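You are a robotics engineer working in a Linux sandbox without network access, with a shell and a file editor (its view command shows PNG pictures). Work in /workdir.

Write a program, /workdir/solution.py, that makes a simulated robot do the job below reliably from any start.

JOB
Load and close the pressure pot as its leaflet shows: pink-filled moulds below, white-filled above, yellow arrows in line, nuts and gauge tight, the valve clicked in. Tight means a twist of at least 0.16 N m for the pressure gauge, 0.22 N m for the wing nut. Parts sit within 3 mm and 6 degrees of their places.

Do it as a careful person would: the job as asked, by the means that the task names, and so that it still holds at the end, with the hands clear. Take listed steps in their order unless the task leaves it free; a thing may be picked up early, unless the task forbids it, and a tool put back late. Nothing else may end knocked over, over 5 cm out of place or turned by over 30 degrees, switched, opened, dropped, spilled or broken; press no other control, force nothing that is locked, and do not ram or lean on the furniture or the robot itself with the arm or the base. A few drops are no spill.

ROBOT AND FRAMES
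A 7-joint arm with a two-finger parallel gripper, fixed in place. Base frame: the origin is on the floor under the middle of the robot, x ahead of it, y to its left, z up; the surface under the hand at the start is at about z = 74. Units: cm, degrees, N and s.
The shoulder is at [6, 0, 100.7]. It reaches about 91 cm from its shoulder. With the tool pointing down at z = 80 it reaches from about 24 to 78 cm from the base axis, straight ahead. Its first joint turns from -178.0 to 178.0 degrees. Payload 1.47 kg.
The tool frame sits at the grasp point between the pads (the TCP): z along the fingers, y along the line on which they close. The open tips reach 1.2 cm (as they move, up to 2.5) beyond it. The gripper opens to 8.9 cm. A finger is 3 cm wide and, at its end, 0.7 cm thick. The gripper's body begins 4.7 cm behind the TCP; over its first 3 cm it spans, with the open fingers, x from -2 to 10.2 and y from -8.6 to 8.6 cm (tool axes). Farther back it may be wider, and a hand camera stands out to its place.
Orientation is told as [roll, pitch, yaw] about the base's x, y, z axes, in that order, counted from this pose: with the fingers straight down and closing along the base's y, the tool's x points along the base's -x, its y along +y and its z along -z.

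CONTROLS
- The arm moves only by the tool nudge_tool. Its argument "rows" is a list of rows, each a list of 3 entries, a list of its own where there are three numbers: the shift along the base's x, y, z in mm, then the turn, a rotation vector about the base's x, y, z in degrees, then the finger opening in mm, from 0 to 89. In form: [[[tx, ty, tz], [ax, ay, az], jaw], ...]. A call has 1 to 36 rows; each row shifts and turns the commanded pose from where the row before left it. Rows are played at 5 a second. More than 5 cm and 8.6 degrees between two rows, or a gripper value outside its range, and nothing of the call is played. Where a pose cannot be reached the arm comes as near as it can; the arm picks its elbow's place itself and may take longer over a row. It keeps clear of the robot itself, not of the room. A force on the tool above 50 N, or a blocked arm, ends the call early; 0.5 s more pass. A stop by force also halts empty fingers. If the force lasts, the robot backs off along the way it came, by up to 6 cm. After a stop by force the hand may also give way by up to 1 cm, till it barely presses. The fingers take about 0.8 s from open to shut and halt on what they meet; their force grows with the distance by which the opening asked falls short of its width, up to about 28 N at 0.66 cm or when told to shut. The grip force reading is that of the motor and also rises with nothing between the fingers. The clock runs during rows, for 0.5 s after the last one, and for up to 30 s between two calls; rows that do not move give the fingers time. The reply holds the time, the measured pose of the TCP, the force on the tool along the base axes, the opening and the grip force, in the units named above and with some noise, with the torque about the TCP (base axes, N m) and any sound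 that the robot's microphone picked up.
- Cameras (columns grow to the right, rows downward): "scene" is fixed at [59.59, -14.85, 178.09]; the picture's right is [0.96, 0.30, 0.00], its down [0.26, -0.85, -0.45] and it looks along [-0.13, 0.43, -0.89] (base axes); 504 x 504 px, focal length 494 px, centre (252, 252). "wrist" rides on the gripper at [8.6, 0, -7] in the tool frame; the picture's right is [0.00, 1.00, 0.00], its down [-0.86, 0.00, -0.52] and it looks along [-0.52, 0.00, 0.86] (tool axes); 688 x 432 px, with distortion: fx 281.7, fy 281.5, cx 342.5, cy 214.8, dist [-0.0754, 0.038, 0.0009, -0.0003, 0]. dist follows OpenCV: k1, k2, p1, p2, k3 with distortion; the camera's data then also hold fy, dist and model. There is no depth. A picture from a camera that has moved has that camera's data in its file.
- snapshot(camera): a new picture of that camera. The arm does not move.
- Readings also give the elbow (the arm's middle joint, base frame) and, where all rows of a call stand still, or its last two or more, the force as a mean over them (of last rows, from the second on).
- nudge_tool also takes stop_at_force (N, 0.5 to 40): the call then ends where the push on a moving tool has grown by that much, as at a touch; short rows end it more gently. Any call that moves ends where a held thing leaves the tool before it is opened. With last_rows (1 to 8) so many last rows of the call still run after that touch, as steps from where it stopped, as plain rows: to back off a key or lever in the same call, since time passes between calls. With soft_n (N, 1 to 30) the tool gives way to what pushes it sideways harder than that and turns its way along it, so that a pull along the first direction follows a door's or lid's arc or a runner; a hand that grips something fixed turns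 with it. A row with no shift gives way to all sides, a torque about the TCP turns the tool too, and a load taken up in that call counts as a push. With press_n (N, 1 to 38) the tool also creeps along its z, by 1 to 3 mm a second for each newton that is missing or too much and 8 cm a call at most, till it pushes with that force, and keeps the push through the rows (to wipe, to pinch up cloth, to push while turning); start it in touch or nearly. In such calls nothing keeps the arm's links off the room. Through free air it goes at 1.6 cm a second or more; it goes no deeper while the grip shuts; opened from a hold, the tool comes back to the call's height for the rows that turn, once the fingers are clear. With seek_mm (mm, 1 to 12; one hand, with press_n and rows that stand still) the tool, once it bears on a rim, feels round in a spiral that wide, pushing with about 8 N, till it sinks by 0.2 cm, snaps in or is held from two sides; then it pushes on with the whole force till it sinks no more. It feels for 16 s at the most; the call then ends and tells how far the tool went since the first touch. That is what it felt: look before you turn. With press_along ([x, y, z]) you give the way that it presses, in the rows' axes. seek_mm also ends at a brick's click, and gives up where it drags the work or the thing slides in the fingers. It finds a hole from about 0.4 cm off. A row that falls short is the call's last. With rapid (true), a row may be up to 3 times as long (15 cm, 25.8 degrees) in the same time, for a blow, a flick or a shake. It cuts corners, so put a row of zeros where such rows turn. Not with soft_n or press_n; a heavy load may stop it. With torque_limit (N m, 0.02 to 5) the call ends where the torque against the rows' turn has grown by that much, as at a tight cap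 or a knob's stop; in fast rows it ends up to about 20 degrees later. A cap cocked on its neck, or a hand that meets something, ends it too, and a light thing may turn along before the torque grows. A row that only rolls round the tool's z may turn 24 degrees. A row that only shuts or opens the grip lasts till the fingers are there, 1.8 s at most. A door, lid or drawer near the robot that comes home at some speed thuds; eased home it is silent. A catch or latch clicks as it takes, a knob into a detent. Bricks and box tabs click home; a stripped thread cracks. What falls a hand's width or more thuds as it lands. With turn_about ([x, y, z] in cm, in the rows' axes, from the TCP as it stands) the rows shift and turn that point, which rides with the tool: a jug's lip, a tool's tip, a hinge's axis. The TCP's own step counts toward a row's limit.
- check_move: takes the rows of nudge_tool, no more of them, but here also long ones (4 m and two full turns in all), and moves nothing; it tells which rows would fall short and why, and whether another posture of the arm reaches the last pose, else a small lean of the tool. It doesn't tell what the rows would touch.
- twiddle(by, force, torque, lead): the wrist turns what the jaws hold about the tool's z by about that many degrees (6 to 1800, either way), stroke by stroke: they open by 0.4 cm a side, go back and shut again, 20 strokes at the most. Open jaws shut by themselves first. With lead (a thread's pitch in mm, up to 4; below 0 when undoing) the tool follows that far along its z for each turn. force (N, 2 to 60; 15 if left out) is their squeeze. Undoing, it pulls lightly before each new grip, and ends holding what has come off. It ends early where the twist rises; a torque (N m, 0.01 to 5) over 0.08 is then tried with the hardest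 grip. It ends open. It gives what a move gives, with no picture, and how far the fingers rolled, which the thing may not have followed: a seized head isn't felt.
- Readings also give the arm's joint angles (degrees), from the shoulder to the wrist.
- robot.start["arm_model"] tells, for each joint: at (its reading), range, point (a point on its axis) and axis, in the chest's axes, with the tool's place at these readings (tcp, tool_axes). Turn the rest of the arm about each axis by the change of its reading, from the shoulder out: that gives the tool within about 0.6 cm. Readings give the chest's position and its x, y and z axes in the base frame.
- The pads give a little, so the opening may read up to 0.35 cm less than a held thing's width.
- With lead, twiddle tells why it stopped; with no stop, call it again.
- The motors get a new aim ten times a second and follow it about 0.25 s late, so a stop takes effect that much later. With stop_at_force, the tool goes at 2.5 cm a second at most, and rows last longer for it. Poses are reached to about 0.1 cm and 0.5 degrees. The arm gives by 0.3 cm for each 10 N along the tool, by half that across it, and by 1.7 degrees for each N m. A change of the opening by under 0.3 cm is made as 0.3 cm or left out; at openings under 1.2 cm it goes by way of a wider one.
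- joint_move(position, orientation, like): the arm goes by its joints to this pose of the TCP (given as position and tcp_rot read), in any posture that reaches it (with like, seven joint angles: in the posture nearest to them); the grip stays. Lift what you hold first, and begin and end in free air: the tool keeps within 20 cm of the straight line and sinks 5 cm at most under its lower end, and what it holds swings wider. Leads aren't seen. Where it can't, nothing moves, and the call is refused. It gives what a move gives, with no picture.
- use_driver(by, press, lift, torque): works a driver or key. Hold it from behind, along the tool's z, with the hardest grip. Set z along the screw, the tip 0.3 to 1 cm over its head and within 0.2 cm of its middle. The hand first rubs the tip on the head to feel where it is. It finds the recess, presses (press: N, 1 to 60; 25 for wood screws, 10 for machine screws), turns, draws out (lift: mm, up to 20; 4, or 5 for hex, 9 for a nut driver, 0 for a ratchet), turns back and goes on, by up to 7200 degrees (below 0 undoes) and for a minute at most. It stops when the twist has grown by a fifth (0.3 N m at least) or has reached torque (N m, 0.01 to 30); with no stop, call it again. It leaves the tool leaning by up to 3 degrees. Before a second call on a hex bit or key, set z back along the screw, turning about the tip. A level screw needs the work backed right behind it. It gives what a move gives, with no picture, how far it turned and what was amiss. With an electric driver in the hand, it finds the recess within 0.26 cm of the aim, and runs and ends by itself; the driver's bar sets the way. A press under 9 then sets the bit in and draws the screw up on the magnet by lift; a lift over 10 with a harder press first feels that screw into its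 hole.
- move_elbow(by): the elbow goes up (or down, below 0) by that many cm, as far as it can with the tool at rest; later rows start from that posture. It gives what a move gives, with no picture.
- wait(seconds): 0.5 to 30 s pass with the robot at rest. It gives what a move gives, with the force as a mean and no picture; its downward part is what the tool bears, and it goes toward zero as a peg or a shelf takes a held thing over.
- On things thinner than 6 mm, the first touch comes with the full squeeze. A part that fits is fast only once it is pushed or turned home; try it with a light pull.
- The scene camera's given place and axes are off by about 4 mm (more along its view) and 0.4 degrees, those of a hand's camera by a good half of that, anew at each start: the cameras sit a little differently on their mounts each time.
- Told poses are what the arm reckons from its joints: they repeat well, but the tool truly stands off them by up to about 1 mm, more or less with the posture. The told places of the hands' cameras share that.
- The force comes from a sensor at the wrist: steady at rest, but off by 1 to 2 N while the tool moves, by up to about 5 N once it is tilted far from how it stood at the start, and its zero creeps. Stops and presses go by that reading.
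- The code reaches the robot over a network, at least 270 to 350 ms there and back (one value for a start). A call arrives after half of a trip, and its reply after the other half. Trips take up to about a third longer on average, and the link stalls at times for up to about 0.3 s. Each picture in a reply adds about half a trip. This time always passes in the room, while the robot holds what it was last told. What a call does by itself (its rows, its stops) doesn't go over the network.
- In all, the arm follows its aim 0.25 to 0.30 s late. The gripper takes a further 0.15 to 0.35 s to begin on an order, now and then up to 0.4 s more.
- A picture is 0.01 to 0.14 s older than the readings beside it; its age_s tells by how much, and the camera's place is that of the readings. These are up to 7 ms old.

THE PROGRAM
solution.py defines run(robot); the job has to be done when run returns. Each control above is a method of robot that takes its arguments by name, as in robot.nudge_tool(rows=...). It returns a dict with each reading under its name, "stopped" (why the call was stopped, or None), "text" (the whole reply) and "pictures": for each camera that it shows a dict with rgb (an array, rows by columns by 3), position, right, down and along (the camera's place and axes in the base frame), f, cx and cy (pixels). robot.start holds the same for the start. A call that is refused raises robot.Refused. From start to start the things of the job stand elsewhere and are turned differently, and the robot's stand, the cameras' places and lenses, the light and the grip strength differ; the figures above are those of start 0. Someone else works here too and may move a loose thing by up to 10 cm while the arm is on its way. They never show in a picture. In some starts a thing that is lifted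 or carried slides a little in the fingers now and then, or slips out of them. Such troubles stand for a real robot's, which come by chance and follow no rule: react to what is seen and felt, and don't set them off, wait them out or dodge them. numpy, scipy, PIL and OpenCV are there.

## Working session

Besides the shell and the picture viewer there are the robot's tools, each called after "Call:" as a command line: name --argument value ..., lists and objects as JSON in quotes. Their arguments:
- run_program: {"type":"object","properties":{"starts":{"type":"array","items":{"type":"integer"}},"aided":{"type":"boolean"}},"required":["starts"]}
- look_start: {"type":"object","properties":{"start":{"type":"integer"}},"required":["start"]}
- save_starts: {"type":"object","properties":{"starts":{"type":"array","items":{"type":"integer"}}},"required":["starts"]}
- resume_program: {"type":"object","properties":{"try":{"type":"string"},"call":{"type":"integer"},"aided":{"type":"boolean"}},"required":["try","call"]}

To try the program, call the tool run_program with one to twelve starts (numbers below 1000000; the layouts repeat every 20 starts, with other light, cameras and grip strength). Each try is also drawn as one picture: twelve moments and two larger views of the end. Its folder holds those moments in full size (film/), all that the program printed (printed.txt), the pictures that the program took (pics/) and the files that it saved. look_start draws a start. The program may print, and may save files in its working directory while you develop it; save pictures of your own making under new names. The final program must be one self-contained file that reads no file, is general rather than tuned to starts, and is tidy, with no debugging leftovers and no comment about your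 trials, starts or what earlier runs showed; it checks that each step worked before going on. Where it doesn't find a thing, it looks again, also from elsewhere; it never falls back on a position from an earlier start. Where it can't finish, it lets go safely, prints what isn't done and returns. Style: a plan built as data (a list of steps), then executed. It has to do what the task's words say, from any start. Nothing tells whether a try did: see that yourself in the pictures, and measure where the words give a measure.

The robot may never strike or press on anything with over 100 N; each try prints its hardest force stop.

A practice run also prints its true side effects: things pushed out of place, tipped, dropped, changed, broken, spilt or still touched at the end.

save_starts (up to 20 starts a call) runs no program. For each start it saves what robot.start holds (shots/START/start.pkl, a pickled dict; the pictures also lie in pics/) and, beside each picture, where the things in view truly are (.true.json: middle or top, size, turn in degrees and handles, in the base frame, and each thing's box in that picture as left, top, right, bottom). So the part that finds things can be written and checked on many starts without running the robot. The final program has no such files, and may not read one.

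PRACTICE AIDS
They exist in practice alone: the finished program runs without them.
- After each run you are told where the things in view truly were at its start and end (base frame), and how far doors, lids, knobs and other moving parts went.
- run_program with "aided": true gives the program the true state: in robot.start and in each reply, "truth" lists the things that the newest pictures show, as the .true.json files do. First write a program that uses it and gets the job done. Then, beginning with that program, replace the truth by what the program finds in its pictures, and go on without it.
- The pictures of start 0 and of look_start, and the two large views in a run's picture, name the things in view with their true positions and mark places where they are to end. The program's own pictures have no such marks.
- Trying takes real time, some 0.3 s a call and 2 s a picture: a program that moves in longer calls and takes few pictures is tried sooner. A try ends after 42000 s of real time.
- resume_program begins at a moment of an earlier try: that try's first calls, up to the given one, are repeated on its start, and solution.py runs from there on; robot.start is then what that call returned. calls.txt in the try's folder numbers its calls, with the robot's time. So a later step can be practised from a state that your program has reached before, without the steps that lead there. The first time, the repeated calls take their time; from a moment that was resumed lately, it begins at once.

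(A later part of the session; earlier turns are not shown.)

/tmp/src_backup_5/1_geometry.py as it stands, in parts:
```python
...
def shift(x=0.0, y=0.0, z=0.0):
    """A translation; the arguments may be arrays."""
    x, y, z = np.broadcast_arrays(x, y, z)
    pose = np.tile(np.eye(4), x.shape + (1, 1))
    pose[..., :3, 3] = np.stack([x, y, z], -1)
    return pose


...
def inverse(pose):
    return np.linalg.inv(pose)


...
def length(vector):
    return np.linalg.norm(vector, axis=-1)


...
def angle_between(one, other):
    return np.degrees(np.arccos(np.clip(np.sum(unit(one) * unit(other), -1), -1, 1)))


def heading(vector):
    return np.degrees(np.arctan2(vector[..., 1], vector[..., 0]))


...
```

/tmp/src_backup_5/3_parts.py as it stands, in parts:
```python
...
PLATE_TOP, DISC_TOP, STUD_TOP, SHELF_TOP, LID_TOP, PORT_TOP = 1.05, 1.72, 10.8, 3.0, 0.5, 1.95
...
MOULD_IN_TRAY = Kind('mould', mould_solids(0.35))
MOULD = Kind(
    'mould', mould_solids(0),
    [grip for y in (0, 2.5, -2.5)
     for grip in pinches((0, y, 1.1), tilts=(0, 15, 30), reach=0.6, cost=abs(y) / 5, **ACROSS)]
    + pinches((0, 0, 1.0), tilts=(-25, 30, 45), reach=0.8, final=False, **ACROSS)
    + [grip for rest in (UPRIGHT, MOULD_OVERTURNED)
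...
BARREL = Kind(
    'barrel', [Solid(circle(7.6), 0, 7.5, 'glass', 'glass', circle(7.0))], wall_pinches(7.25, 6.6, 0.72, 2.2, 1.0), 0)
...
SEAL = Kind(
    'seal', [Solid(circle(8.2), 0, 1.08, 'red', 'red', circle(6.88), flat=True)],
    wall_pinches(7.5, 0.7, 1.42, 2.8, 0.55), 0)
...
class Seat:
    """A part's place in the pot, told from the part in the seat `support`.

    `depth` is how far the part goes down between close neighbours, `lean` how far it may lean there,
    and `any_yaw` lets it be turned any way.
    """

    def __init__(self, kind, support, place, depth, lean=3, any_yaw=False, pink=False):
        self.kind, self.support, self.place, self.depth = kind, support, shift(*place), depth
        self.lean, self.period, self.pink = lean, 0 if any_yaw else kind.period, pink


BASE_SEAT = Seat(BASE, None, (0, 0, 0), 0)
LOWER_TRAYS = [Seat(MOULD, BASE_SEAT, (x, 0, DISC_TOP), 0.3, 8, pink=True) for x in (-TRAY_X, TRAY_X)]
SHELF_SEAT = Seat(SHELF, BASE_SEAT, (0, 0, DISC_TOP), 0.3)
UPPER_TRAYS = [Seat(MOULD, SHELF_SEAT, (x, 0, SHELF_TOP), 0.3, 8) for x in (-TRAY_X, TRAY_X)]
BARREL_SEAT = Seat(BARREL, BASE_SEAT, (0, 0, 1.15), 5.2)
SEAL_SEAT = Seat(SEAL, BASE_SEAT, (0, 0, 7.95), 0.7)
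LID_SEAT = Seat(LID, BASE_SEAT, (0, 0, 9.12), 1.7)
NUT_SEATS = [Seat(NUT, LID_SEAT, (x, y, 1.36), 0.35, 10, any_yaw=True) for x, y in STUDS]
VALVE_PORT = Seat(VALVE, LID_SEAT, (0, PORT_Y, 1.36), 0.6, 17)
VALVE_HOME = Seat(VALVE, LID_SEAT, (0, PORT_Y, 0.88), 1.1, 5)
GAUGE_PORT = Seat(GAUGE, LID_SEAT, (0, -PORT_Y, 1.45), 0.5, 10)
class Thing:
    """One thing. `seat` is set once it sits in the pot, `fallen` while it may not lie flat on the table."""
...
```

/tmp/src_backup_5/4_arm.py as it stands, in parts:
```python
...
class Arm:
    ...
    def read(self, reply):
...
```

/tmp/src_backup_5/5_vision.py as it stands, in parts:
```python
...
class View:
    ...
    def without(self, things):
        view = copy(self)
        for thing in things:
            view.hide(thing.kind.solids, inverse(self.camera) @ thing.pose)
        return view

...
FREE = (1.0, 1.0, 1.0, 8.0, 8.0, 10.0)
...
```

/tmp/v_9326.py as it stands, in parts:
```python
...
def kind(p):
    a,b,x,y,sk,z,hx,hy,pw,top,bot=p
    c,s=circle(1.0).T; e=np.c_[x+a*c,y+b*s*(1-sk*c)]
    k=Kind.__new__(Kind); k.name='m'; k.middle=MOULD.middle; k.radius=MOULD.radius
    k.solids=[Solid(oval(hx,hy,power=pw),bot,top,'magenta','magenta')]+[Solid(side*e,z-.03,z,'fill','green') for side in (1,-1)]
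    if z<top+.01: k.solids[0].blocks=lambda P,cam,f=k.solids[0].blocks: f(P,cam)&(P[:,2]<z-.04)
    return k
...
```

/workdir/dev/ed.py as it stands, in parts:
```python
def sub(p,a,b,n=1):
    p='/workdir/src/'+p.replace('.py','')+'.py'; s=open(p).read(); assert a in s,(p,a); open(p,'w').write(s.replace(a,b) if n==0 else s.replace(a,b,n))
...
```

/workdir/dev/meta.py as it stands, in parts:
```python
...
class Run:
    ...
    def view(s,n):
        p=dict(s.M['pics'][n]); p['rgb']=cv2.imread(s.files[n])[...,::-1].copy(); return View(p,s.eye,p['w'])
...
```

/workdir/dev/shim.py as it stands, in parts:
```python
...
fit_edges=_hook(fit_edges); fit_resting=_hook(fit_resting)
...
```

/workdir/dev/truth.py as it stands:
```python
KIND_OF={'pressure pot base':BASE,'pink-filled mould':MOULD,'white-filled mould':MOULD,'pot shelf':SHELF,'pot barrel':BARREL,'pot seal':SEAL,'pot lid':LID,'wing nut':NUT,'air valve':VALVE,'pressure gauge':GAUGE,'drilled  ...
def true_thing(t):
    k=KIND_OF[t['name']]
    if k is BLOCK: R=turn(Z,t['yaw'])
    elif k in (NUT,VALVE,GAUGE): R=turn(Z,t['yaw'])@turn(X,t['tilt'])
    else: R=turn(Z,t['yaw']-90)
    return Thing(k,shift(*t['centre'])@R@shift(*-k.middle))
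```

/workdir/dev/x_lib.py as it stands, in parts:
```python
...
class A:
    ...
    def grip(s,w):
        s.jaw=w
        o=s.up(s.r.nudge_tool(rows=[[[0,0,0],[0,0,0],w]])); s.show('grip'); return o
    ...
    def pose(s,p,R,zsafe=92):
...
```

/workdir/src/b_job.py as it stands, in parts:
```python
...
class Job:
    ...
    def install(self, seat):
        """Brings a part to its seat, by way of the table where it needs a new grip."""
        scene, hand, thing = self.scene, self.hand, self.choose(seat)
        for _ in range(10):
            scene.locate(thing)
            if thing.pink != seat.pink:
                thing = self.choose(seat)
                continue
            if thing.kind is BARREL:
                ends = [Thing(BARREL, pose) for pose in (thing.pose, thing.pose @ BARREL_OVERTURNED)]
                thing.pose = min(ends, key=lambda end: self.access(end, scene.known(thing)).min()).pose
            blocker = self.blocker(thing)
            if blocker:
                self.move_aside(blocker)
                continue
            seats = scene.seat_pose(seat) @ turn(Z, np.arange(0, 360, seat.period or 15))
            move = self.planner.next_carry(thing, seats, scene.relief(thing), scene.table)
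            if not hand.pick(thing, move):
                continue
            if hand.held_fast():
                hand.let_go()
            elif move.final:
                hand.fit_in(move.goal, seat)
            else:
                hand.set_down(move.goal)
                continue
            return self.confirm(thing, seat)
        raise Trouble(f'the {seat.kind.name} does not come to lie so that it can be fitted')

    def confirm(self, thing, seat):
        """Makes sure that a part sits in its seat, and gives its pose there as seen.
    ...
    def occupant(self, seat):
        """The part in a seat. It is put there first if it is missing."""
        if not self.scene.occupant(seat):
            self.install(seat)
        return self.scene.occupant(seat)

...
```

Call:
run_program --starts '[1060,1081,1109,1130,1151,1172,1193,1214]'

```text
start 1060: the program ran to its end; ended at 2513 s after 1244 calls; force stops 0; side effects: none; picture: runs/040_start1060/film.png
truly, at the start (base frame, cm): pressure pot base middle [47.8, 49.3, 79.4], turned 135.0 degrees; pot shelf middle [17.4, 48.1, 76.9], turned -46.0 degrees; pink-filled mould middle [23.3, 36.2, 74.8], turned -40.0 degrees; pink-filled mould middle [40.7, 33.2, 74.8], turned 52.0 degrees; white-filled mould middle [34.1, 26.1, 74.8], turned -42.0 degrees; white-filled mould middle [34.3, 39.7, 74.8], turned -16.0 degrees; pot barrel middle [33.2, 63.6, 77.7], turned 42.0 degrees; pot seal middle [16.2, 77.1, 74.5], turned 152.0 degrees; pot lid middle [50.1, 17.0, 75.4], turned -136.0 degrees; pressure gauge middle [62.6, 42.8, 75.8], turned -6.0 degrees; air valve middle [75.5, 40.7, 75.1], turned -19.0 degrees; wing nut middle [63.9, -2.7, 74.8], turned 30.0 degrees; wing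 nut middle [72.8, 27.5, 74.8], turned 137.0 degrees; wing nut middle [60.5, 3.6, 74.8], turned 104.0 degrees; wing nut middle [77.7, 22.8, 74.8], turned 2.0 degrees
truly, at the end (base frame, cm): pressure pot base middle [47.7, 49.3, 79.4], turned 135.0 degrees; pot shelf middle [47.2, 48.9, 78.7], turned -45.0 degrees; pink-filled mould middle [45.0, 46.5, 76.6], turned 135.0 degrees; pot barrel middle [47.3, 48.9, 78.9], turned 41.0 degrees; pot seal middle [47.3, 48.9, 82.5], turned -179.0 degrees; pot lid middle [47.3, 48.8, 84.5], turned 135.0 degrees; pressure gauge middle [50.5, 45.6, 86.1], turned -59.0 degrees; air valve middle [44.0, 52.1, 85.9], turned -51.0 degrees; wing nut middle [56.9, 47.5, 84.8], turned 68.0 degrees; wing nut middle [45.8, 58.5, 84.8], turned -148.0 degrees; wing nut middle [37.7, 50.2, 84.8], turned 95.0 degrees; wing nut middle [48.8, 39.2, 84.8], turned 87.0 degrees; pressure pot leaflet middle [60.1, 72.0, 87.3], turned -40.0 degrees; drilled block middle [61.2, 32.9, 74.9], turned -45.0 degrees
The pressure pot is loaded and closed. []

start 1081: the program ran to its end; ended at 2563 s after 1326 calls; force stops 0; side effects: none; picture: runs/040_start1081/film.png
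truly, at the start (base frame, cm): pressure pot base middle [55.6, 19.4, 79.4], turned -101.0 degrees; pot shelf middle [36.5, 41.6, 76.9], turned -71.0 degrees; pink-filled mould middle [34.9, 24.6, 74.8], turned -89.0 degrees; pink-filled mould middle [41.6, 14.0, 74.8], turned -94.0 degrees; white-filled mould middle [33.0, 12.7, 74.8], turned -90.0 degrees; white-filled mould middle [41.6, 26.0, 74.8], turned -85.0 degrees; pot barrel middle [57.0, 40.9, 77.7], turned 4.0 degrees; pot seal middle [44.9, 63.7, 74.5], turned 136.0 degrees; pot lid middle [42.1, -4.9, 75.4], turned -74.0 degrees; pressure gauge middle [68.8, -23.5, 75.8], turned -146.0 degrees; air valve middle [65.2, -6.7, 75.1], turned -103.0 degrees; wing nut middle [41.3, -18.5, 74.8], turned -178.0 degrees; wing nut middle [63.9, -0.7, 74.8], turned 140.0 degrees; wing nut middle [60.0, -10.8, 74.8], turned -165.0 degrees; wing nut middle [73.7, -12.4, 74.8], turned -123.0 degrees; drilled block middle [56.5, 0.0, 74.9], turned -90.0 degrees
truly, at the end (base frame, cm): pressure pot base middle [55.5, 19.5, 79.4], turned -100.0 degrees; pot shelf middle [56.1, 19.4, 78.7], turned -100.0 degrees; pot barrel middle [56.2, 19.3, 78.9], turned -140.0 degrees; pot seal middle [56.2, 19.3, 82.5], turned -146.0 degrees; pot lid middle [56.2, 19.4, 84.5], turned -100.0 degrees; pressure gauge middle [57.0, 23.9, 86.0], turned -129.0 degrees; air valve middle [55.4, 14.8, 85.9], turned 75.0 degrees; wing nut middle [51.8, 28.1, 84.8], turned -177.0 degrees; wing nut middle [49.1, 12.7, 84.8], turned 77.0 degrees; wing nut middle [63.2, 26.0, 84.8], turned -180.0 degrees; wing nut middle [60.5, 10.7, 84.8], turned 137.0 degrees; pressure pot leaflet middle [82.7, 24.7, 87.3], turned -92.0 degrees;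 drilled block middle [56.5, 0.0, 74.9], turned -90.0 degrees
The pressure pot is loaded and closed. ['5:stopped in row 1: the held thing left the tool; the commande', '5:the mould slipped out']

start 1109: the program ran to its end; ended at 2626 s after 1286 calls; force stops 1, the hardest at 50 N; side effects: none; picture: runs/040_start1109/film.png
truly, at the start (base frame, cm): pressure pot base middle [46.3, 39.2, 79.4], turned -45.0 degrees; pot shelf middle [21.1, 44.1, 76.9], turned -45.0 degrees; pink-filled mould middle [27.8, 28.2, 74.8], turned 145.0 degrees; pink-filled mould middle [40.7, 25.2, 74.8], turned -49.0 degrees; white-filled mould middle [33.2, 19.8, 74.8], turned 47.0 degrees; white-filled mould middle [33.6, 32.4, 74.8], turned -42.0 degrees; pot barrel middle [34.7, 55.2, 77.7], turned 50.0 degrees; pot seal middle [5.8, 65.4, 74.5], turned -26.0 degrees; pot lid middle [50.5, 11.1, 75.4], turned -45.0 degrees; pressure gauge middle [66.0, 32.0, 75.8], turned 135.0 degrees; air valve middle [49.9, 52.3, 75.1], turned 171.0 degrees; wing nut middle [68.7, 16.3, 74.8], turned -24.0 degrees; wing nut middle [78.5, 12.9, 74.8], turned -77.0 degrees; wing nut middle [62.7, -3.7, 74.8], turned 61.0 degrees; wing nut middle [84.7, 30.3, 74.8], turned -8.0 degrees; drilled block middle [61.2, 25.8, 74.9], turned -45.0 degrees
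truly, at the end (base frame, cm): pressure pot base middle [46.3, 39.2, 79.4], turned -45.0 degrees; pot shelf middle [46.6, 39.6, 78.7], turned -45.0 degrees; pink-filled mould middle [44.3, 37.2, 76.6], turned 135.0 degrees; pot barrel middle [46.7, 39.5, 78.9], turned 64.0 degrees; pot seal middle [46.7, 39.5, 82.5], turned -87.0 degrees; pot lid middle [46.8, 39.6, 84.5], turned -45.0 degrees; pressure gauge middle [43.6, 42.9, 86.1], turned -10.0 degrees; air valve middle [50.0, 36.3, 85.9], turned -54.0 degrees; wing nut middle [48.1, 30.0, 84.8], turned 86.0 degrees; wing nut middle [56.3, 38.1, 84.8], turned -7.0 degrees; wing nut middle [37.1, 41.0, 84.8], turned -123.0 degrees; wing nut middle [45.3, 49.2, 84.8], turned -117.0 degrees; pressure pot leaflet middle [68.8, 53.3, 87.3], turned -44.0 degrees; drilled block middle [61.2, 25.8, 74.9], turned -45.0 degrees
The pressure pot is loaded and closed. ['11:stopped in row 6: the held thing left the tool; the commande', '11:the wing nut slipped out', '13:stopped in row 4: the held thing left the tool; the commande', '13:the wing nut slipped out']

start 1130: the program ran to its end; ended at 2765 s after 1315 calls; force stops 0; side effects: none; picture: runs/040_start1130/film.png
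truly, at the start (base frame, cm): pressure pot base middle [42.5, 45.5, 79.4], turned -45.0 degrees; pot shelf middle [16.1, 44.1, 76.9], turned -56.0 degrees; pink-filled mould middle [23.8, 32.2, 74.8], turned -33.0 degrees; pink-filled mould middle [36.7, 30.5, 74.8], turned -64.0 degrees; white-filled mould middle [35.3, 20.7, 74.8], turned -46.0 degrees; white-filled mould middle [28.7, 37.2, 74.8], turned -40.0 degrees; pot barrel middle [29.7, 58.7, 77.7], turned 45.0 degrees; pot seal middle [2.9, 63.7, 74.5], turned -106.0 degrees; pot lid middle [52.4, 13.9, 75.4], turned 148.0 degrees; pressure gauge middle [65.5, 20.8, 75.8], turned 159.0 degrees; air valve middle [53.4, 37.6, 75.1], turned -62.0 degrees; wing nut middle [74.1, 4.8, 74.8], turned 118.0 degrees; wing nut middle [68.3, 33.7, 74.8], turned 39.0 degrees; wing nut middle [77.4, 13.1, 74.8], turned 43.0 degrees; wing nut middle [59.9, 41.2, 74.8], turned -76.0 degrees
truly, at the end (base frame, cm): pressure pot base middle [42.5, 45.5, 79.4], turned -45.0 degrees; pot shelf middle [42.9, 45.8, 78.7], turned -45.0 degrees; pink-filled mould middle [40.6, 43.6, 76.6], turned -46.0 degrees; pink-filled mould middle [45.2, 48.3, 76.6], turned 135.0 degrees; pot barrel middle [43.1, 45.8, 78.9], turned 45.0 degrees; pot seal middle [43.0, 45.9, 82.5], turned -152.0 degrees; pot lid middle [43.0, 45.9, 84.5], turned -45.0 degrees; pressure gauge middle [39.8, 49.2, 86.1], turned -75.0 degrees; air valve middle [46.2, 42.7, 85.9], turned -64.0 degrees; wing nut middle [33.3, 47.4, 84.8], turned -70.0 degrees; wing nut middle [41.6, 55.5, 84.8], turned 175.0 degrees; wing nut middle [52.5, 44.4, 84.8], turned 116.0 degrees; wing nut middle [44.3, 36.3, 84.8], turned -158.0 degrees; pressure pot leaflet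 middle [61.6, 62.8, 87.3], turned -51.0 degrees; drilled block middle [57.6, 29.3, 74.9], turned -45.0 degrees
The pressure pot is loaded and closed. ['2:stopped in row 6: the held thing left the tool; the commande', '2:the mould slipped out', '6:the mould slipped out']

start 1151: the program ran to its end; ended at 2466 s after 1231 calls; force stops 0; side effects: none; picture: runs/040_start1151/film.png
truly, at the start (base frame, cm): pressure pot base middle [44.6, 44.1, 79.4], turned 22.0 degrees; pot shelf middle [14.4, 46.5, 76.9], turned -54.0 degrees; pink-filled mould middle [22.5, 30.2, 74.8], turned 140.0 degrees; pink-filled mould middle [36.5, 27.4, 74.8], turned -47.0 degrees; white-filled mould middle [33.0, 21.0, 74.8], turned -39.0 degrees; white-filled mould middle [27.8, 34.8, 74.8], turned -40.0 degrees; pot barrel middle [30.9, 60.9, 77.7], turned 45.0 degrees; pot seal middle [16.7, 78.5, 74.5], turned -160.0 degrees; pot lid middle [50.4, 14.8, 75.4], turned -43.0 degrees; pressure gauge middle [82.3, 31.3, 75.8], turned 38.0 degrees; air valve middle [60.6, 37.3, 75.1], turned 17.0 degrees; wing nut middle [62.1, -3.9, 74.8], turned 72.0 degrees; wing nut middle [71.8, 8.1, 74.8], turned -140.0 degrees; wing nut middle [70.6, 32.3, 74.8], turned -2.0 degrees; wing nut middle [66.4, 15.6, 74.8], turned 30.0 degrees
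truly, at the end (base frame, cm): pressure pot base middle [44.6, 44.1, 79.4], turned 22.0 degrees; pot shelf middle [44.3, 44.6, 78.7], turned -158.0 degrees; pink-filled mould middle [45.6, 41.5, 76.6], turned 20.0 degrees; pot barrel middle [44.4, 44.6, 78.9], turned -85.0 degrees; pot seal middle [44.4, 44.6, 82.5], turned -164.0 degrees; pot lid middle [44.4, 44.7, 84.5], turned 23.0 degrees; pressure gauge middle [40.1, 42.9, 86.0], turned 40.0 degrees; air valve middle [48.6, 46.4, 85.9], turned -61.0 degrees; wing nut middle [39.3, 36.3, 84.8], turned -108.0 degrees; wing nut middle [49.4, 52.9, 84.8], turned -166.0 degrees; wing nut middle [53.8, 42.2, 84.8], turned 108.0 degrees; wing nut middle [35.0, 47.1, 84.8], turned -88.0 degrees; pressure pot leaflet middle [60.4, 61.6, 87.3], turned -44.0 degrees; drilled block middle [57.6, 29.3, 74.9], turned -45.0 degrees
The pressure pot is loaded and closed. ['9:the held thing left the tool; the commanded pose is now the ', '9:the seal slipped out']

start 1172: the program ran to its end; ended at 2660 s after 1283 calls; force stops 0; side effects: none; picture: runs/040_start1172/film.png
truly, at the start (base frame, cm): pressure pot base middle [40.0, 47.6, 79.4], turned -141.0 degrees; pot shelf middle [6.4, 47.5, 76.9], turned -42.0 degrees; pink-filled mould middle [15.1, 35.5, 74.8], turned -40.0 degrees; pink-filled mould middle [62.6, 30.2, 74.8], turned 169.0 degrees; white-filled mould middle [26.9, 22.3, 74.8], turned -120.0 degrees; white-filled mould middle [25.0, 39.5, 74.8], turned 45.0 degrees; pot barrel middle [24.1, 59.3, 77.7], turned 52.0 degrees; pot seal middle [6.5, 73.4, 74.5], turned 124.0 degrees; pot lid middle [45.3, 15.3, 75.4], turned -49.0 degrees; pressure gauge middle [52.2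, 39.7, 75.8], turned 31.0 degrees; air valve middle [61.1, -4.5, 75.1], turned -125.0 degrees; wing nut middle [73.6, 21.1, 74.8], turned 177.0 degrees; wing nut middle [50.8, 2.1, 74.8], turned -116.0 degrees; wing nut middle [26.4, 31.3, 74.8], turned 121.0 degrees; wing nut middle [65.8, 20.3, 74.8], turned 142.0 degrees; drilled block middle [50.6, 29.3, 74.9], turned -45.0 degrees
truly, at the end (base frame, cm): pressure pot base middle [40.0, 47.6, 79.4], turned -141.0 degrees; pot shelf middle [40.5, 47.1, 78.7], turned -141.0 degrees; pink-filled mould middle [42.5, 44.5, 76.6], turned -142.0 degrees; white-filled mould middle [42.6, 44.6, 79.6], turned -142.0 degrees; pot barrel middle [40.5, 47.1, 78.9], turned 119.0 degrees; pot seal middle [40.5, 47.2, 82.5], turned 117.0 degrees; pot lid middle [40.4, 47.0, 84.5], turned -141.0 degrees; pressure gauge middle [44.0, 49.8, 86.1], turned -72.0 degrees; air valve middle [36.8, 44.1, 85.9], turned 118.0 degrees; wing nut middle [42.9, 56.5, 84.8], turned -117.0 degrees; wing nut middle [38.0, 37.7, 84.8], turned 156.0 degrees; wing nut middle [30.7, 46.7, 84.8], turned -175.0 degrees; wing nut middle [50.1, 47.5, 84.8], turned -128.0 degrees; pressure pot leaflet middle [59.8, 60.5, 87.3], turned -45.0 degrees; drilled block middle [50.7, 29.4, 74.9], turned -44.0 degrees
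The pressure pot is loaded and closed. ['5:stopped in row 5: the held thing left the tool; the commande', '5:the mould slipped out', '11:the held thing left the tool; the commanded pose is now the ', '11:the wing nut slipped out', '15:the held thing left the tool; the commanded pose is now the ', '15:the wing nut slipped out', '15:the wing nut slipped out']

start 1193: the program ran to its end; ended at 2453 s after 1204 calls; force stops 0; side effects: none; picture: runs/040_start1193/film.png
truly, at the start (base frame, cm): pressure pot base middle [52.3, 46.8, 79.4], turned -49.0 degrees; pot shelf middle [20.9, 44.9, 76.9], turned -44.0 degrees; pink-filled mould middle [29.4, 31.2, 74.8], turned -46.0 degrees; pink-filled mould middle [74.8, 35.0, 74.8], turned -65.0 degrees; white-filled mould middle [42.8, 31.2, 74.8], turned 39.0 degrees; white-filled mould middle [36.6, 37.6, 74.8], turned -32.0 degrees; pot barrel middle [36.3, 59.2, 77.7], turned 46.0 degrees; pot seal middle [21.8, 72.4, 74.5], turned 132.0 degrees; pot lid middle [53.6, 15.1, 75.4], turned -45.0 degrees; pressure gauge middle [57.5, 26.8, 76.1], turned 130.0 degrees; air valve middle [73.5, 25.1, 75.1], turned -107.0 degrees; wing nut middle [66.3, -2.2, 74.8], turned -25.0 degrees; wing nut middle [64.1, 38.0, 74.8], turned -150.0 degrees; wing nut middle [77.0, 17.0, 74.8], turned -174.0 degrees; wing nut middle [69.0, 16.4, 74.8], turned 148.0 degrees; drilled block middle [62.7, 28.9, 74.9], turned -52.0 degrees
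truly, at the end (base frame, cm): pressure pot base middle [52.3, 46.7, 79.4], turned -49.0 degrees; pot shelf middle [52.8, 47.2, 78.7], turned 131.0 degrees; pink-filled mould middle [50.4, 45.0, 76.6], turned -49.0 degrees; pot barrel middle [52.8, 47.1, 78.9], turned 73.0 degrees; pot seal middle [52.8, 47.1, 82.5], turned 81.0 degrees; pot lid middle [52.7, 47.0, 84.5], turned -49.0 degrees; pressure gauge middle [49.7, 50.5, 86.1], turned -145.0 degrees; air valve middle [55.7, 43.5, 85.9], turned -73.0 degrees; wing nut middle [43.2, 49.2, 84.8], turned -93.0 degrees; wing nut middle [53.5, 37.4, 84.8], turned 161.0 degrees; wing nut middle [62.2, 45.0, 84.8], turned -142.0 degrees; wing nut middle [52.0, 56.8, 84.8], turned -126.0 degrees; pressure pot leaflet middle [75.0, 58.1, 87.3], turned -50.0 degrees; drilled block middle [62.7, 28.9, 74.9], turned -52.0 degrees
The pressure pot is loaded and closed. []

start 1214: the program ran to its end; ended at 2623 s after 1315 calls; force stops 1, the hardest at 50 N; side effects: none; picture: runs/040_start1214/film.png
truly, at the start (base frame, cm): pressure pot base middle [50.6, 42.9, 79.4], turned -39.0 degrees; pot shelf middle [27.8, 48.7, 76.9], turned -34.0 degrees; pink-filled mould middle [31.0, 30.3, 74.8], turned -42.0 degrees; pink-filled mould middle [43.4, 30.1, 74.8], turned -52.0 degrees; white-filled mould middle [41.0, 20.4, 74.8], turned -26.0 degrees; white-filled mould middle [35.8, 37.2, 74.8], turned -40.0 degrees; pot barrel middle [38.0, 62.9, 77.7], turned 44.0 degrees; pot seal middle [9.7, 66.7, 74.5], turned -168.0 degrees; pot lid middle [59.8, 15.6, 75.4], turned 138.0 degrees; pressure gauge middle [84.4, 17.6, 75.8], turned 47.0 degrees; air valve middle [76.7, 17.9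, 75.1], turned -36.0 degrees; wing nut middle [67.2, -5.4, 74.8], turned -58.0 degrees; wing nut middle [49.1, 8.8, 74.8], turned 84.0 degrees; wing nut middle [78.2, 7.5, 74.8], turned 126.0 degrees; wing nut middle [69.2, 5.2, 74.8], turned 42.0 degrees
truly, at the end (base frame, cm): pressure pot base middle [50.6, 43.0, 79.4], turned -39.0 degrees; pot shelf middle [50.9, 43.3, 78.7], turned -39.0 degrees; pink-filled mould middle [48.8, 40.9, 76.6], turned 141.0 degrees; white-filled mould middle [49.0, 40.8, 79.6], turned -39.0 degrees; pot barrel middle [51.0, 43.3, 78.9], turned 80.0 degrees; pot seal middle [51.1, 43.4, 82.5], turned 50.0 degrees; pot lid middle [51.0, 43.5, 84.5], turned -38.0 degrees; pressure gauge middle [47.4, 46.3, 86.0], turned 163.0 degrees; air valve middle [54.6, 40.6, 85.9], turned -44.0 degrees; wing nut middle [41.2, 43.8, 84.8], turned -104.0 degrees; wing nut middle [53.4, 34.0, 84.8], turned -145.0 degrees; wing nut middle [60.6, 43.1, 84.8], turned -119.0 degrees; wing nut middle [48.5, 52.8, 84.8], turned 177.0 degrees; pressure pot leaflet middle [74.5, 56.9, 87.3], turned -51.0 degrees; drilled block middle [64.7, 29.3, 74.9], turned -45.0 degrees
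The pressure pot is loaded and closed. ['9:the held thing left the tool; the commanded pose is now the ', '9:the seal slipped out', '9:the held thing left the tool; the commanded pose is now the ', '9:the seal slipped out']
```

```bash
cd /workdir && for d in runs/040_*; do echo $d; grep "= confirm" $d/log.txt | grep -v "nut\|gauge" | sed 's/ = confirm //; s/0\././g' | tr '\n' ' '; echo; grep -B3 "passed its limit" $d/log.txt | grep -c . ; grep "passed its limit" $d/log.txt | cut -c1-200; done; grep -n -B6 -A3 "TROUBLE the seal" runs/040_start1214/log.txt | cut -c1-190
```

```text
runs/040_start1060
mould off(.00 -.04 .04) mould off(-.16 .03 -.02) shelf off(-.06 .05 .02) mould off(-.12 -.04 -.05) mould off(-.08 -.04 -.07) barrel off(-.02 .05 -.00) seal off(-.01 .09 -.15) lid off(-.02 .02 -.03) valve off(-.06 -.03 -.52) valve off(-.02 -.03 -.53) valve off(-.04 -.01 -.19) 
0
runs/040_start1081
mould off(-.15 -.06 .01) mould off(-.13 -.13 -.02) shelf off(-.04 .02 .02) mould off(-.05 -.02 .02) mould off(-.04 -.04 -.03) barrel off(.00 -.02 .01) seal off(.04 -.06 -.11) lid off(.01 .03 -.01) valve off(-.04 .04 -.50) valve off(-.05 .02 -.53) valve off(-.01 -.02 -.17) 
0
runs/040_start1109
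mould off(-.05 -.14 .03) mould off(-.06 -.06 .03) shelf off(-.04 .08 .03) mould off(.06 -.07 .01) mould off(-.05 .01 -.02) barrel off(.02 -.05 .02) seal off(-.06 -.07 -.09) lid off(.05 .06 -.03) valve off(-.04 .07 -.06) valve off(-.06 .07 -.04) valve off(-.02 .01 -.12) 
4
   c1221 2484s nudge 1r (-0.7 -0.7 -2.2) 0° j0  > (49.99 36.31 90.32) F(-0.7 -0.4 1.4) Tz0.02 w0.00 stopped in row 1: the force on the tool passed its limit at 50 N (the  heard: snap
runs/040_start1130
mould off(-.05 .03 .04) mould off(-.07 -.05 -.01) shelf off(.09 .04 .04) mould off(-.00 -.13 .00) mould off(.08 -.13 -.00) barrel off(.11 -.09 .03) seal off(.03 -.03 -.09) lid off(.06 .06 -.02) valve off(-.08 -.03 -.18) valve off(-.09 -.03 -.19) valve off(-.02 -.00 -.10) 
0
runs/040_start1151
mould off(.07 .11 -.03) mould off(-.07 -.09 .02) shelf off(-.04 -.01 .04) mould off(-.03 -.05 .06) mould off(.01 .03 .02) barrel off(-.12 .07 .01) seal off(-.03 .00 -.10) lid off(-.02 .00 .00) valve off(.06 -.06 -.27) valve off(.06 -.05 -.29) valve off(.00 -.00 -.13) 
0
runs/040_start1172
mould off(-.03 -.06 .05) mould off(.07 .13 .06) shelf off(.07 .05 .05) mould off(.03 -.02 .04) mould off(.01 -.01 .05) barrel off(.02 .01 .02) seal off(.08 .02 -.08) lid off(-.02 -.12 -.03) valve off(-.06 .03 .00) valve off(-.04 -.02 -.03) valve off(-.01 -.01 -.09) 
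0
runs/040_start1193
mould off(.05 -.02 .05) mould off(.07 -.04 .04) shelf off(.05 .07 .01) mould off(.02 .00 .03) mould off(-.05 -.02 -.04) barrel off(.03 -.02 -.02) seal off(-.01 -.05 -.03) lid off(-.01 -.10 -.05) valve off(-.07 .15 -.03) valve off(.00 .01 -.05) valve off(-.02 -.02 -.14) 
0
runs/040_start1214
mould off(-.07 -.01 -.00) mould off(-.07 -.00 .04) shelf off(.07 .04 .05) mould off(.02 -.06 .02) mould off(-.08 .01 .00) barrel off(-.04 .06 -.00) seal off(.10 -.03 -.09) lid off(.06 .06 -.05) valve off(.06 .04 .01) valve off(.05 .05 -.01) valve off(-.02 .01 -.09) 
4
   c1247 2481s nudge 1r (-1.0 -0.6 -2.2) 0° j0  > (54.49 40.51 90.34) F(0.7 0.2 2.3) Tz-0.01 w0.00 stopped in row 1: the force on the tool passed its limit at 50 N (the  heard: snap
318- > draw_in
319- > draw_in
320-   c215 453s nudge 7r (0.0 0.0 114.4) 0° j0  > (17.00 64.96 89.99) F(0.5 0.6 -0.8) Tz-0.01 w0.75  
321-   c216 454s joint  > (16.99 64.97 90.00) F(0.4 0.4 -0.3) Tz-0.01 w0.00 the held thing left the tool; the commanded pose is now the measured o stopped: the held thing left the tool; the 
322-!! TROUBLE the held thing left the tool; the commanded pose is now the measured one
323- > put_back
324:!! TROUBLE the seal slipped out
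325-   c217 456s nudge 4r (0.0 0.0 30.0) 0° j0  > (16.98 64.93 92.98) F(0.3 0.0 -0.5) Tz0.00 w0.00  
326- > find_pot
327-   c218 458s nudge 1r (0.0 0.0 0.0) 0° j89  > (16.99 64.95 92.99) F(0.3 0.3 -0.5) Tz-0.01 w8.88  
--
369-   c239 500s nudge 1r (0.0 0.0 10.0) 0° j0  > (23.08 65.65 79.70) F(0.4 0.2 -0.8) Tz0.00 w1.41  
370-   c240 504s nudge 9r (40.0 -69.3 0.0) 0° j0 {'stop_at_force': 8} > (27.03 58.79 79.73) F(0.4 0.2 -0.7) Tz0.00 w1.41  
371-   c241 506s nudge 6r (0.0 0.0 102.6) 0° j0  > (27.05 58.82 90.01) F(0.5 0.3 -0.9) Tz-0.01 w1.41  
372-   c242 508s joint  > (46.33 41.83 90.07) F(3.6 -3.1 0.0) Tz-0.01 w0.00 the held thing left the tool; the commanded pose is now the measured o stopped: the held thing left the tool; the 
373-!! TROUBLE the held thing left the tool; the commanded pose is now the measured one
374- > put_back
375:!! TROUBLE the seal slipped out
376-   c243 510s nudge 4r (0.0 0.0 30.0) 0° j0  > (45.48 42.64 93.11) F(0.2 0.4 -0.3) Tz-0.01 w0.00  
377- > find_pot
378-   c244 512s nudge 1r (0.0 0.0 0.0) 0° j89  > (45.50 42.65 93.13) F(0.5 0.6 -0.4) Tz-0.01 w8.88  
```

View /workdir/runs/040_start1214/film.png

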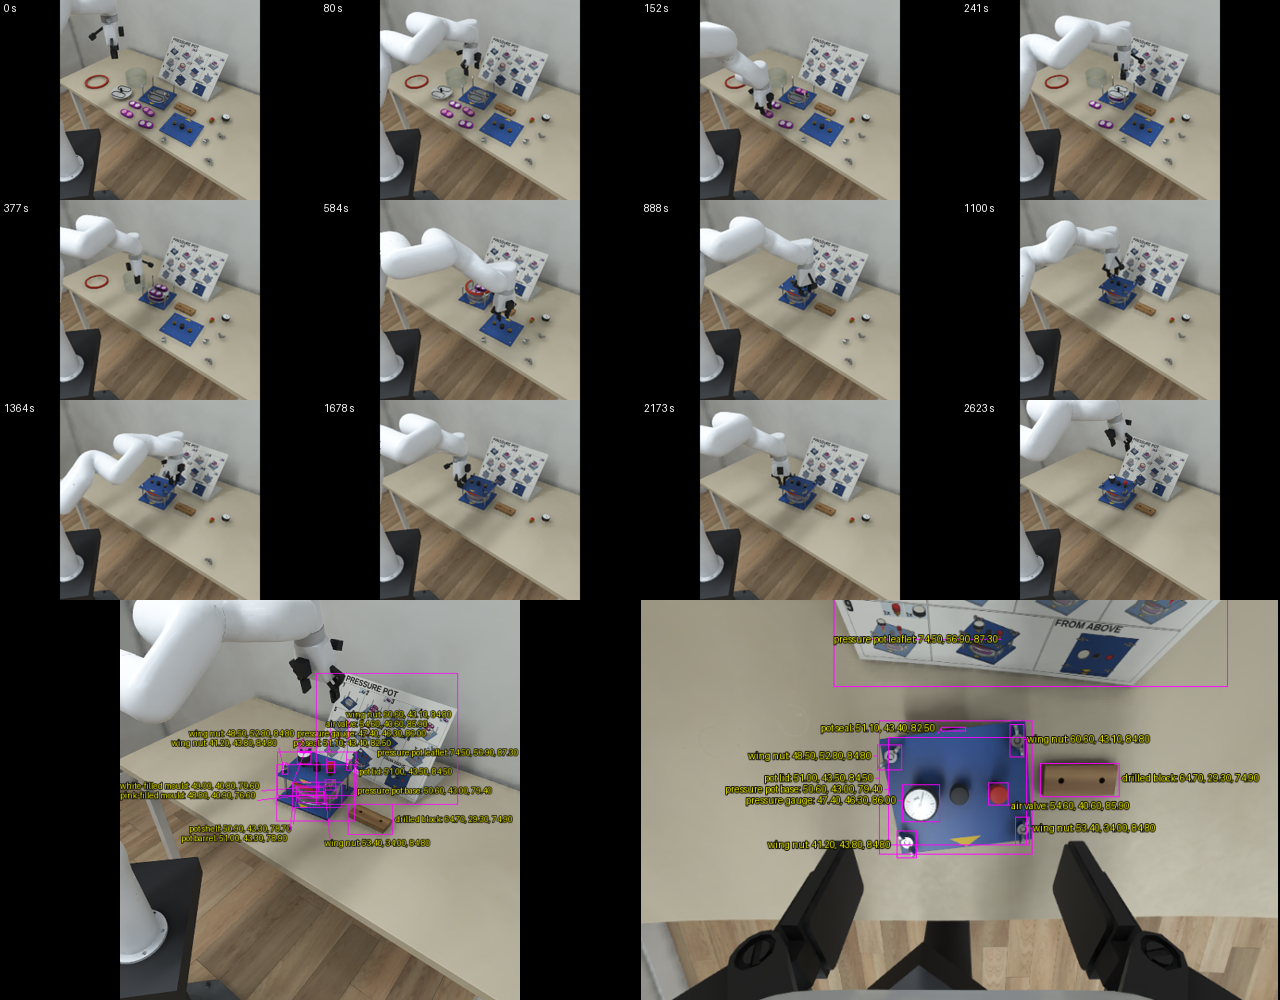

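```bash
cd /workdir && cat > /tmp/a.py <<'E'
exec(open('/workdir/dev/meta.py').read())
SEATS=[BASE_SEAT,*LOWER_TRAYS,SHELF_SEAT,*UPPER_TRAYS,BARREL_SEAT,SEAL_SEAT,LID_SEAT,*NUT_SEATS,VALVE_PORT,GAUGE_PORT,VALVE_HOME]
rows=[]
for d in sorted(glob.glob('/workdir/runs/03[1356]_*')+glob.glob('/workdir/runs/040_*')):
    R=Run(d.split('/')[-1])
    fs=[f for f in R.fits if f['who']=='inspect' and f['kind']=='seal']
    if not fs: continue
    f=fs[-1]; R.eye.mount=f['mount']; views=[R.view(n) for n in f['pics']]
    out=''
    for k,p,s,pk in f['things']:
        if s in(4,5):
            vs=[v.without([Thing(SEAL,f['fit'][0])]) for v in views]
            fit=fit_edges(MOULD_IN_TRAY,p,vs,FREE); o=Thing(MOULD,fit.pose).middle-Thing(MOULD,p).middle
            out+=' | s%.2f n%d xy%.2f z%.2f l%.1f t%.1f'%(fit.support,fit.samples,length(o[:2]),o[2],angle_between(fit.pose[:3,2],Z),heading((inverse(p)@fit.pose)[:3,0]))
    print(d[-13:],out)
E
cat /tmp/a.py | dev/v; grep -h -B8 "TROUBLE the \(mould\|shelf\|barrel\|seal\|lid\) slipped" runs/0[34]*/log.txt | grep -c "slipped"
```

```text
/031_start400  | s0.78 n356 xy0.11 z-0.04 l4.8 t-0.7 | s0.95 n342 xy0.10 z-0.02 l3.0 t-1.0
/031_start421  | s0.81 n356 xy0.06 z-0.02 l1.2 t1.4 | s0.90 n347 xy0.07 z0.02 l1.2 t0.7
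/031_start442  | s0.78 n356 xy0.09 z-0.02 l2.6 t-0.7 | s0.96 n338 xy0.15 z-0.03 l1.3 t0.2
/031_start463  | s0.79 n356 xy0.13 z-0.01 l3.1 t0.5 | s0.94 n345 xy0.13 z-0.01 l3.4 t0.6
/031_start484  | s0.66 n350 xy0.18 z0.00 l1.8 t-0.1 | s0.89 n346 xy0.10 z0.02 l1.5 t-0.5
/031_start505  | s0.79 n356 xy0.13 z-0.01 l1.9 t-1.0 | s0.96 n342 xy0.10 z0.01 l2.1 t0.6
/031_start526  | s0.98 n339 xy0.06 z-0.00 l3.1 t-0.2 | s0.81 n356 xy0.03 z-0.02 l2.3 t-0.6
/031_start547  | s0.86 n356 xy0.08 z0.06 l4.4 t0.8 | s0.97 n356 xy0.08 z0.06 l2.0 t0.4
/033_start608  | s0.87 n351 xy0.09 z0.01 l0.7 t0.9 | s0.78 n347 xy0.10 z0.01 l0.5 t1.7
/033_start629  | s0.95 n348 xy0.09 z-0.03 l1.9 t1.2 | s0.80 n356 xy0.15 z-0.05 l2.6 t0.5
/033_start650  | s0.97 n345 xy0.04 z0.00 l2.8 t-0.0 | s0.79 n356 xy0.12 z-0.02 l2.1 t0.4
/033_start671  | s0.76 n348 xy0.04 z-0.02 l2.5 t1.0 | s0.90 n349 xy0.06 z0.00 l1.4 t0.8
/033_start692  | s0.78 n351 xy0.12 z-0.00 l0.9 t-0.2 | s0.90 n347 xy0.04 z0.02 l0.1 t0.1
/033_start713  | s0.97 n356 xy0.08 z0.05 l0.7 t1.5 | s0.89 n356 xy0.03 z-0.01 l9.1 t0.4
/033_start734  | s0.78 n356 xy0.10 z0.02 l2.5 t0.1 | s0.97 n349 xy0.10 z0.02 l3.0 t1.7
/033_start755  | s0.99 n339 xy0.08 z-0.04 l1.8 t1.6 | s0.83 n356 xy0.07 z-0.05 l1.8 t1.3
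/035_start776  | s0.81 n356 xy0.09 z-0.01 l2.1 t0.8 | s0.96 n343 xy0.05 z0.02 l2.6 t0.7
/035_start797  | s0.70 n353 xy0.06 z-0.01 l1.0 t1.2 | s0.91 n337 xy0.04 z-0.01 l0.4 t0.1
/035_start839  | s0.79 n356 xy0.15 z-0.02 l3.5 t-0.1 | s0.97 n346 xy0.04 z-0.01 l1.3 t-0.3
/035_start850  | s0.78 n356 xy0.04 z-0.08 l2.4 t0.6 | s0.96 n347 xy0.07 z-0.06 l3.4 t-0.3
/035_start875  | s0.74 n356 xy0.07 z-0.02 l3.3 t-0.2 | s0.95 n343 xy0.06 z0.00 l2.3 t0.4
/035_start880  | s0.95 n341 xy0.04 z-0.01 l2.4 t0.2 | s0.78 n356 xy0.05 z-0.01 l3.1 t-0.7
/035_start901  | s0.82 n356 xy0.03 z-0.02 l0.6 t0.0 | s0.92 n344 xy0.05 z0.01 l0.5 t0.2
036_start1005  | s0.95 n345 xy0.07 z0.04 l3.0 t-0.2 | s0.79 n356 xy0.06 z0.02 l2.7 t0.1
036_start1026  | s0.96 n346 xy0.07 z-0.01 l2.7 t0.4 | s0.79 n356 xy0.05 z-0.03 l2.2 t0.0
036_start1047  | s0.84 n356 xy0.04 z0.11 l7.3 t-0.4 | s0.95 n356 xy0.08 z0.10 l3.2 t-0.9
/036_start917  | s0.88 n343 xy0.09 z0.07 l0.6 t0.4 | s0.65 n356 xy0.12 z0.06 l1.4 t1.0
/036_start938  | s0.93 n350 xy0.06 z0.00 l1.1 t0.7 | s0.78 n356 xy0.14 z-0.01 l3.9 t-1.9
/036_start942  | s0.96 n340 xy0.07 z-0.01 l1.1 t0.1 | s0.79 n356 xy0.02 z-0.02 l2.2 t0.2
/036_start963  | s0.96 n340 xy0.05 z0.02 l1.6 t-0.4 | s0.81 n356 xy0.03 z0.03 l1.7 t-0.2
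/036_start984  | s0.89 n344 xy0.12 z0.01 l0.3 t-0.3 | s0.76 n356 xy0.16 z0.01 l0.2 t0.6
040_start1060  | s0.75 n356 xy0.17 z-0.06 l3.9 t-0.6 | s0.93 n349 xy0.09 z-0.04 l2.9 t0.1
040_start1081  | s0.91 n349 xy0.06 z0.00 l1.3 t0.5 | s0.80 n356 xy0.07 z-0.01 l1.4 t-0.9
040_start1109  | s0.97 n338 xy0.01 z-0.01 l0.9 t-0.4 | s0.82 n356 xy0.08 z-0.01 l1.6 t-0.3
040_start1130  | s0.80 n356 xy0.18 z0.01 l1.6 t0.2 | s0.96 n345 xy0.18 z0.03 l2.4 t0.3
040_start1151  | s0.89 n350 xy0.02 z0.07 l0.5 t0.8 | s0.84 n350 xy0.07 z0.06 l2.3 t0.9
040_start1172  | s0.91 n347 xy0.02 z0.01 l0.3 t0.7 | s0.75 n347 xy0.01 z0.02 l1.0 t-0.4
040_start1193  | s0.98 n356 xy0.05 z-0.02 l0.5 t0.9 | s0.94 n356 xy0.11 z-0.08 l8.9 t0.3
040_start1214  | s0.73 n356 xy0.15 z-0.00 l3.3 t-0.8 | s0.94 n349 xy0.17 z0.02 l3.7 t0.4
18
```

```bash
cd /workdir && awk '/inspect mould/{m=1;next} m&&/= inspect/{sub("tilt","",$4); print $4; m=0}' runs/0[34]*/log.txt | sort -n | tail -12 | tr '\n' ' '; echo; grep -h "TROUBLE" runs/03[1-9]*/log.txt runs/04*/log.txt | cut -c1-70 | sed 's/row [0-9]*/row N/' | sort | uniq -c | sort -rn | head -30
cat > /tmp/e.py <<'E'
exec(open('/workdir/dev/ed.py').read())
sub('3_parts.py','''    `depth` is how far the part goes down between close neighbours, `lean` how far it may lean there,
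    and `any_yaw` lets it be turned any way.
    """

    def __init__(self, kind, support, place, depth, lean=3, any_yaw=False, pink=False):
        self.kind, self.support, self.place, self.depth = kind, support, shift(*place), depth
        self.lean, self.period, self.pink = lean, 0 if any_yaw else kind.period, pink
''','''    `depth` is how far the part goes down between close neighbours, `lean` how far it may lean there,
    `any_yaw` lets it be turned any way, and `covers` are the seats that it puts out of reach.
    """

    def __init__(self, kind, support, place, depth, lean=3, any_yaw=False, pink=False, covers=()):
        self.kind, self.support, self.place, self.depth = kind, support, shift(*place), depth
        self.lean, self.period, self.pink, self.covers = lean, 0 if any_yaw else kind.period, pink, covers
''')
sub('3_parts.py','(0, 0, DISC_TOP), 0.3)','(0, 0, DISC_TOP), 0.3, covers=LOWER_TRAYS)')
sub('3_parts.py','(0, 0, 1.15), 5.2)','(0, 0, 1.15), 5.2, covers=UPPER_TRAYS)')
sub('3_parts.py','0.3, 8, pink=True','0.3, 10, pink=True')
sub('3_parts.py','SHELF_TOP), 0.3, 8)','SHELF_TOP), 0.3, 10)')
sub('b_job.py','''        """Brings a part to its seat, by way of the table where it needs a new grip."""
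''','''        """Brings a part to its seat, by way of the table where it needs a new grip.

        What it will cover is looked over once more, since a fall may have knocked that out of its place.
        """
''')
sub('b_job.py','''                continue
            if thing.kind is BARREL:
''','''                continue
            for covered in () if thing.fallen else seat.covers:
                self.confirm(self.occupant(covered), covered)
            if thing.kind is BARREL:
''')
E
python3 /tmp/e.py && python3 dev/build.py && sed -n '/def install/,/def access/p' src/b_job.py
```

```text
4.3 4.3 4.4 4.4 4.4 4.5 4.5 4.6 4.6 4.8 5.0 5.3 
     21 !! TROUBLE the gauge slipped out
     16 !! TROUBLE there is no free way for the arm
     16 !! TROUBLE the wing nut slipped out
     15 !! TROUBLE stopped in row N: the held thing left the tool; the command
     12 !! TROUBLE the mould slipped out
     11 !! TROUBLE the held thing left the tool; the commanded pose is now the
      9 !! TROUBLE the valve slipped out
      7 !! TROUBLE there is no way to take hold of the wing nut
      6 !! TROUBLE the valve does not come to lie so that it can be fitted
      3 !! TROUBLE the seal slipped out
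      2 !! TROUBLE there is no way to take hold of the gauge
      2 !! TROUBLE the valve does not sit in its place
      2 !! TROUBLE the barrel slipped out
      1 !! TROUBLE the lid slipped out
      1 !! TROUBLE could not find: wing nut
    def install(self, seat):
        """Brings a part to its seat, by way of the table where it needs a new grip.

        What it will cover is looked over once more, since a fall may have knocked that out of its place.
        """
        scene, hand, thing = self.scene, self.hand, self.choose(seat)
        for _ in range(10):
            scene.locate(thing)
            if thing.pink != seat.pink:
                thing = self.choose(seat)
                continue
            for covered in () if thing.fallen else seat.covers:
                self.confirm(self.occupant(covered), covered)
            if thing.kind is BARREL:
                ends = [Thing(BARREL, pose) for pose in (thing.pose, thing.pose @ BARREL_OVERTURNED)]
                thing.pose = min(ends, key=lambda end: self.access(end, scene.known(thing)).min()).pose
            blocker = self.blocker(thing)
            if blocker:
                self.move_aside(blocker)
                continue
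            seats = scene.seat_pose(seat) @ turn(Z, np.arange(0, 360, seat.period or 15))
            move = self.planner.next_carry(thing, seats, scene.relief(thing), scene.table)
            if not hand.pick(thing, move):
                continue
            if hand.held_fast():
                hand.let_go()
            elif move.final:
                hand.fit_in(move.goal, seat)
            else:
                hand.set_down(move.goal)
                continue
            return self.confirm(thing, seat)
        raise Trouble(f'the {seat.kind.name} does not come to lie so that it can be fitted')

    def confirm(self, thing, seat):
        """Makes sure that a part sits in its seat, and gives its pose there as seen.

        A thread has shown that by holding the part. One that is missed in its own seat counts as loose again.
        """
        fit = Fit(thing.pose, 1.0, 0) if thing.kind.thread else self.scene.inspect(thing, seat.support)
        place = self.scene.seat_pose(seat)
        yaw = heading((inverse(place) @ fit.pose)[:3, 0])
        twisted = wrapped(yaw, seat.period) if seat.period else 0
        seated = Thing(thing.kind, place @ turn(Z, yaw - twisted))
        thing.pose = fit.pose
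        off, lean = thing.middle - seated.middle, angle_between(fit.pose[:3, 2], Z)
        snug = (fit.support > 0.4 and length(off[:2]) < 0.3 + np.radians(lean) * thing.kind.middle[2]
                and -0.85 < off[2] < 0.22 and abs(twisted) < 5 and lean < seat.lean)
        if not (length(off) < 1.2 if thing.kind.thread else snug):
            thing.seat = None if thing.seat is seat else thing.seat
            raise Trouble(f'the {thing.kind.name} does not sit in its place')
        thing.pose, thing.seat = seated.pose, seat
        return fit.pose

    def occupant(self, seat):
        """The part in a seat. It is put there first if it is missing."""
        if not self.scene.occupant(seat):
            self.install(seat)
        return self.scene.occupant(seat)

    def access(self, thing, others):
```

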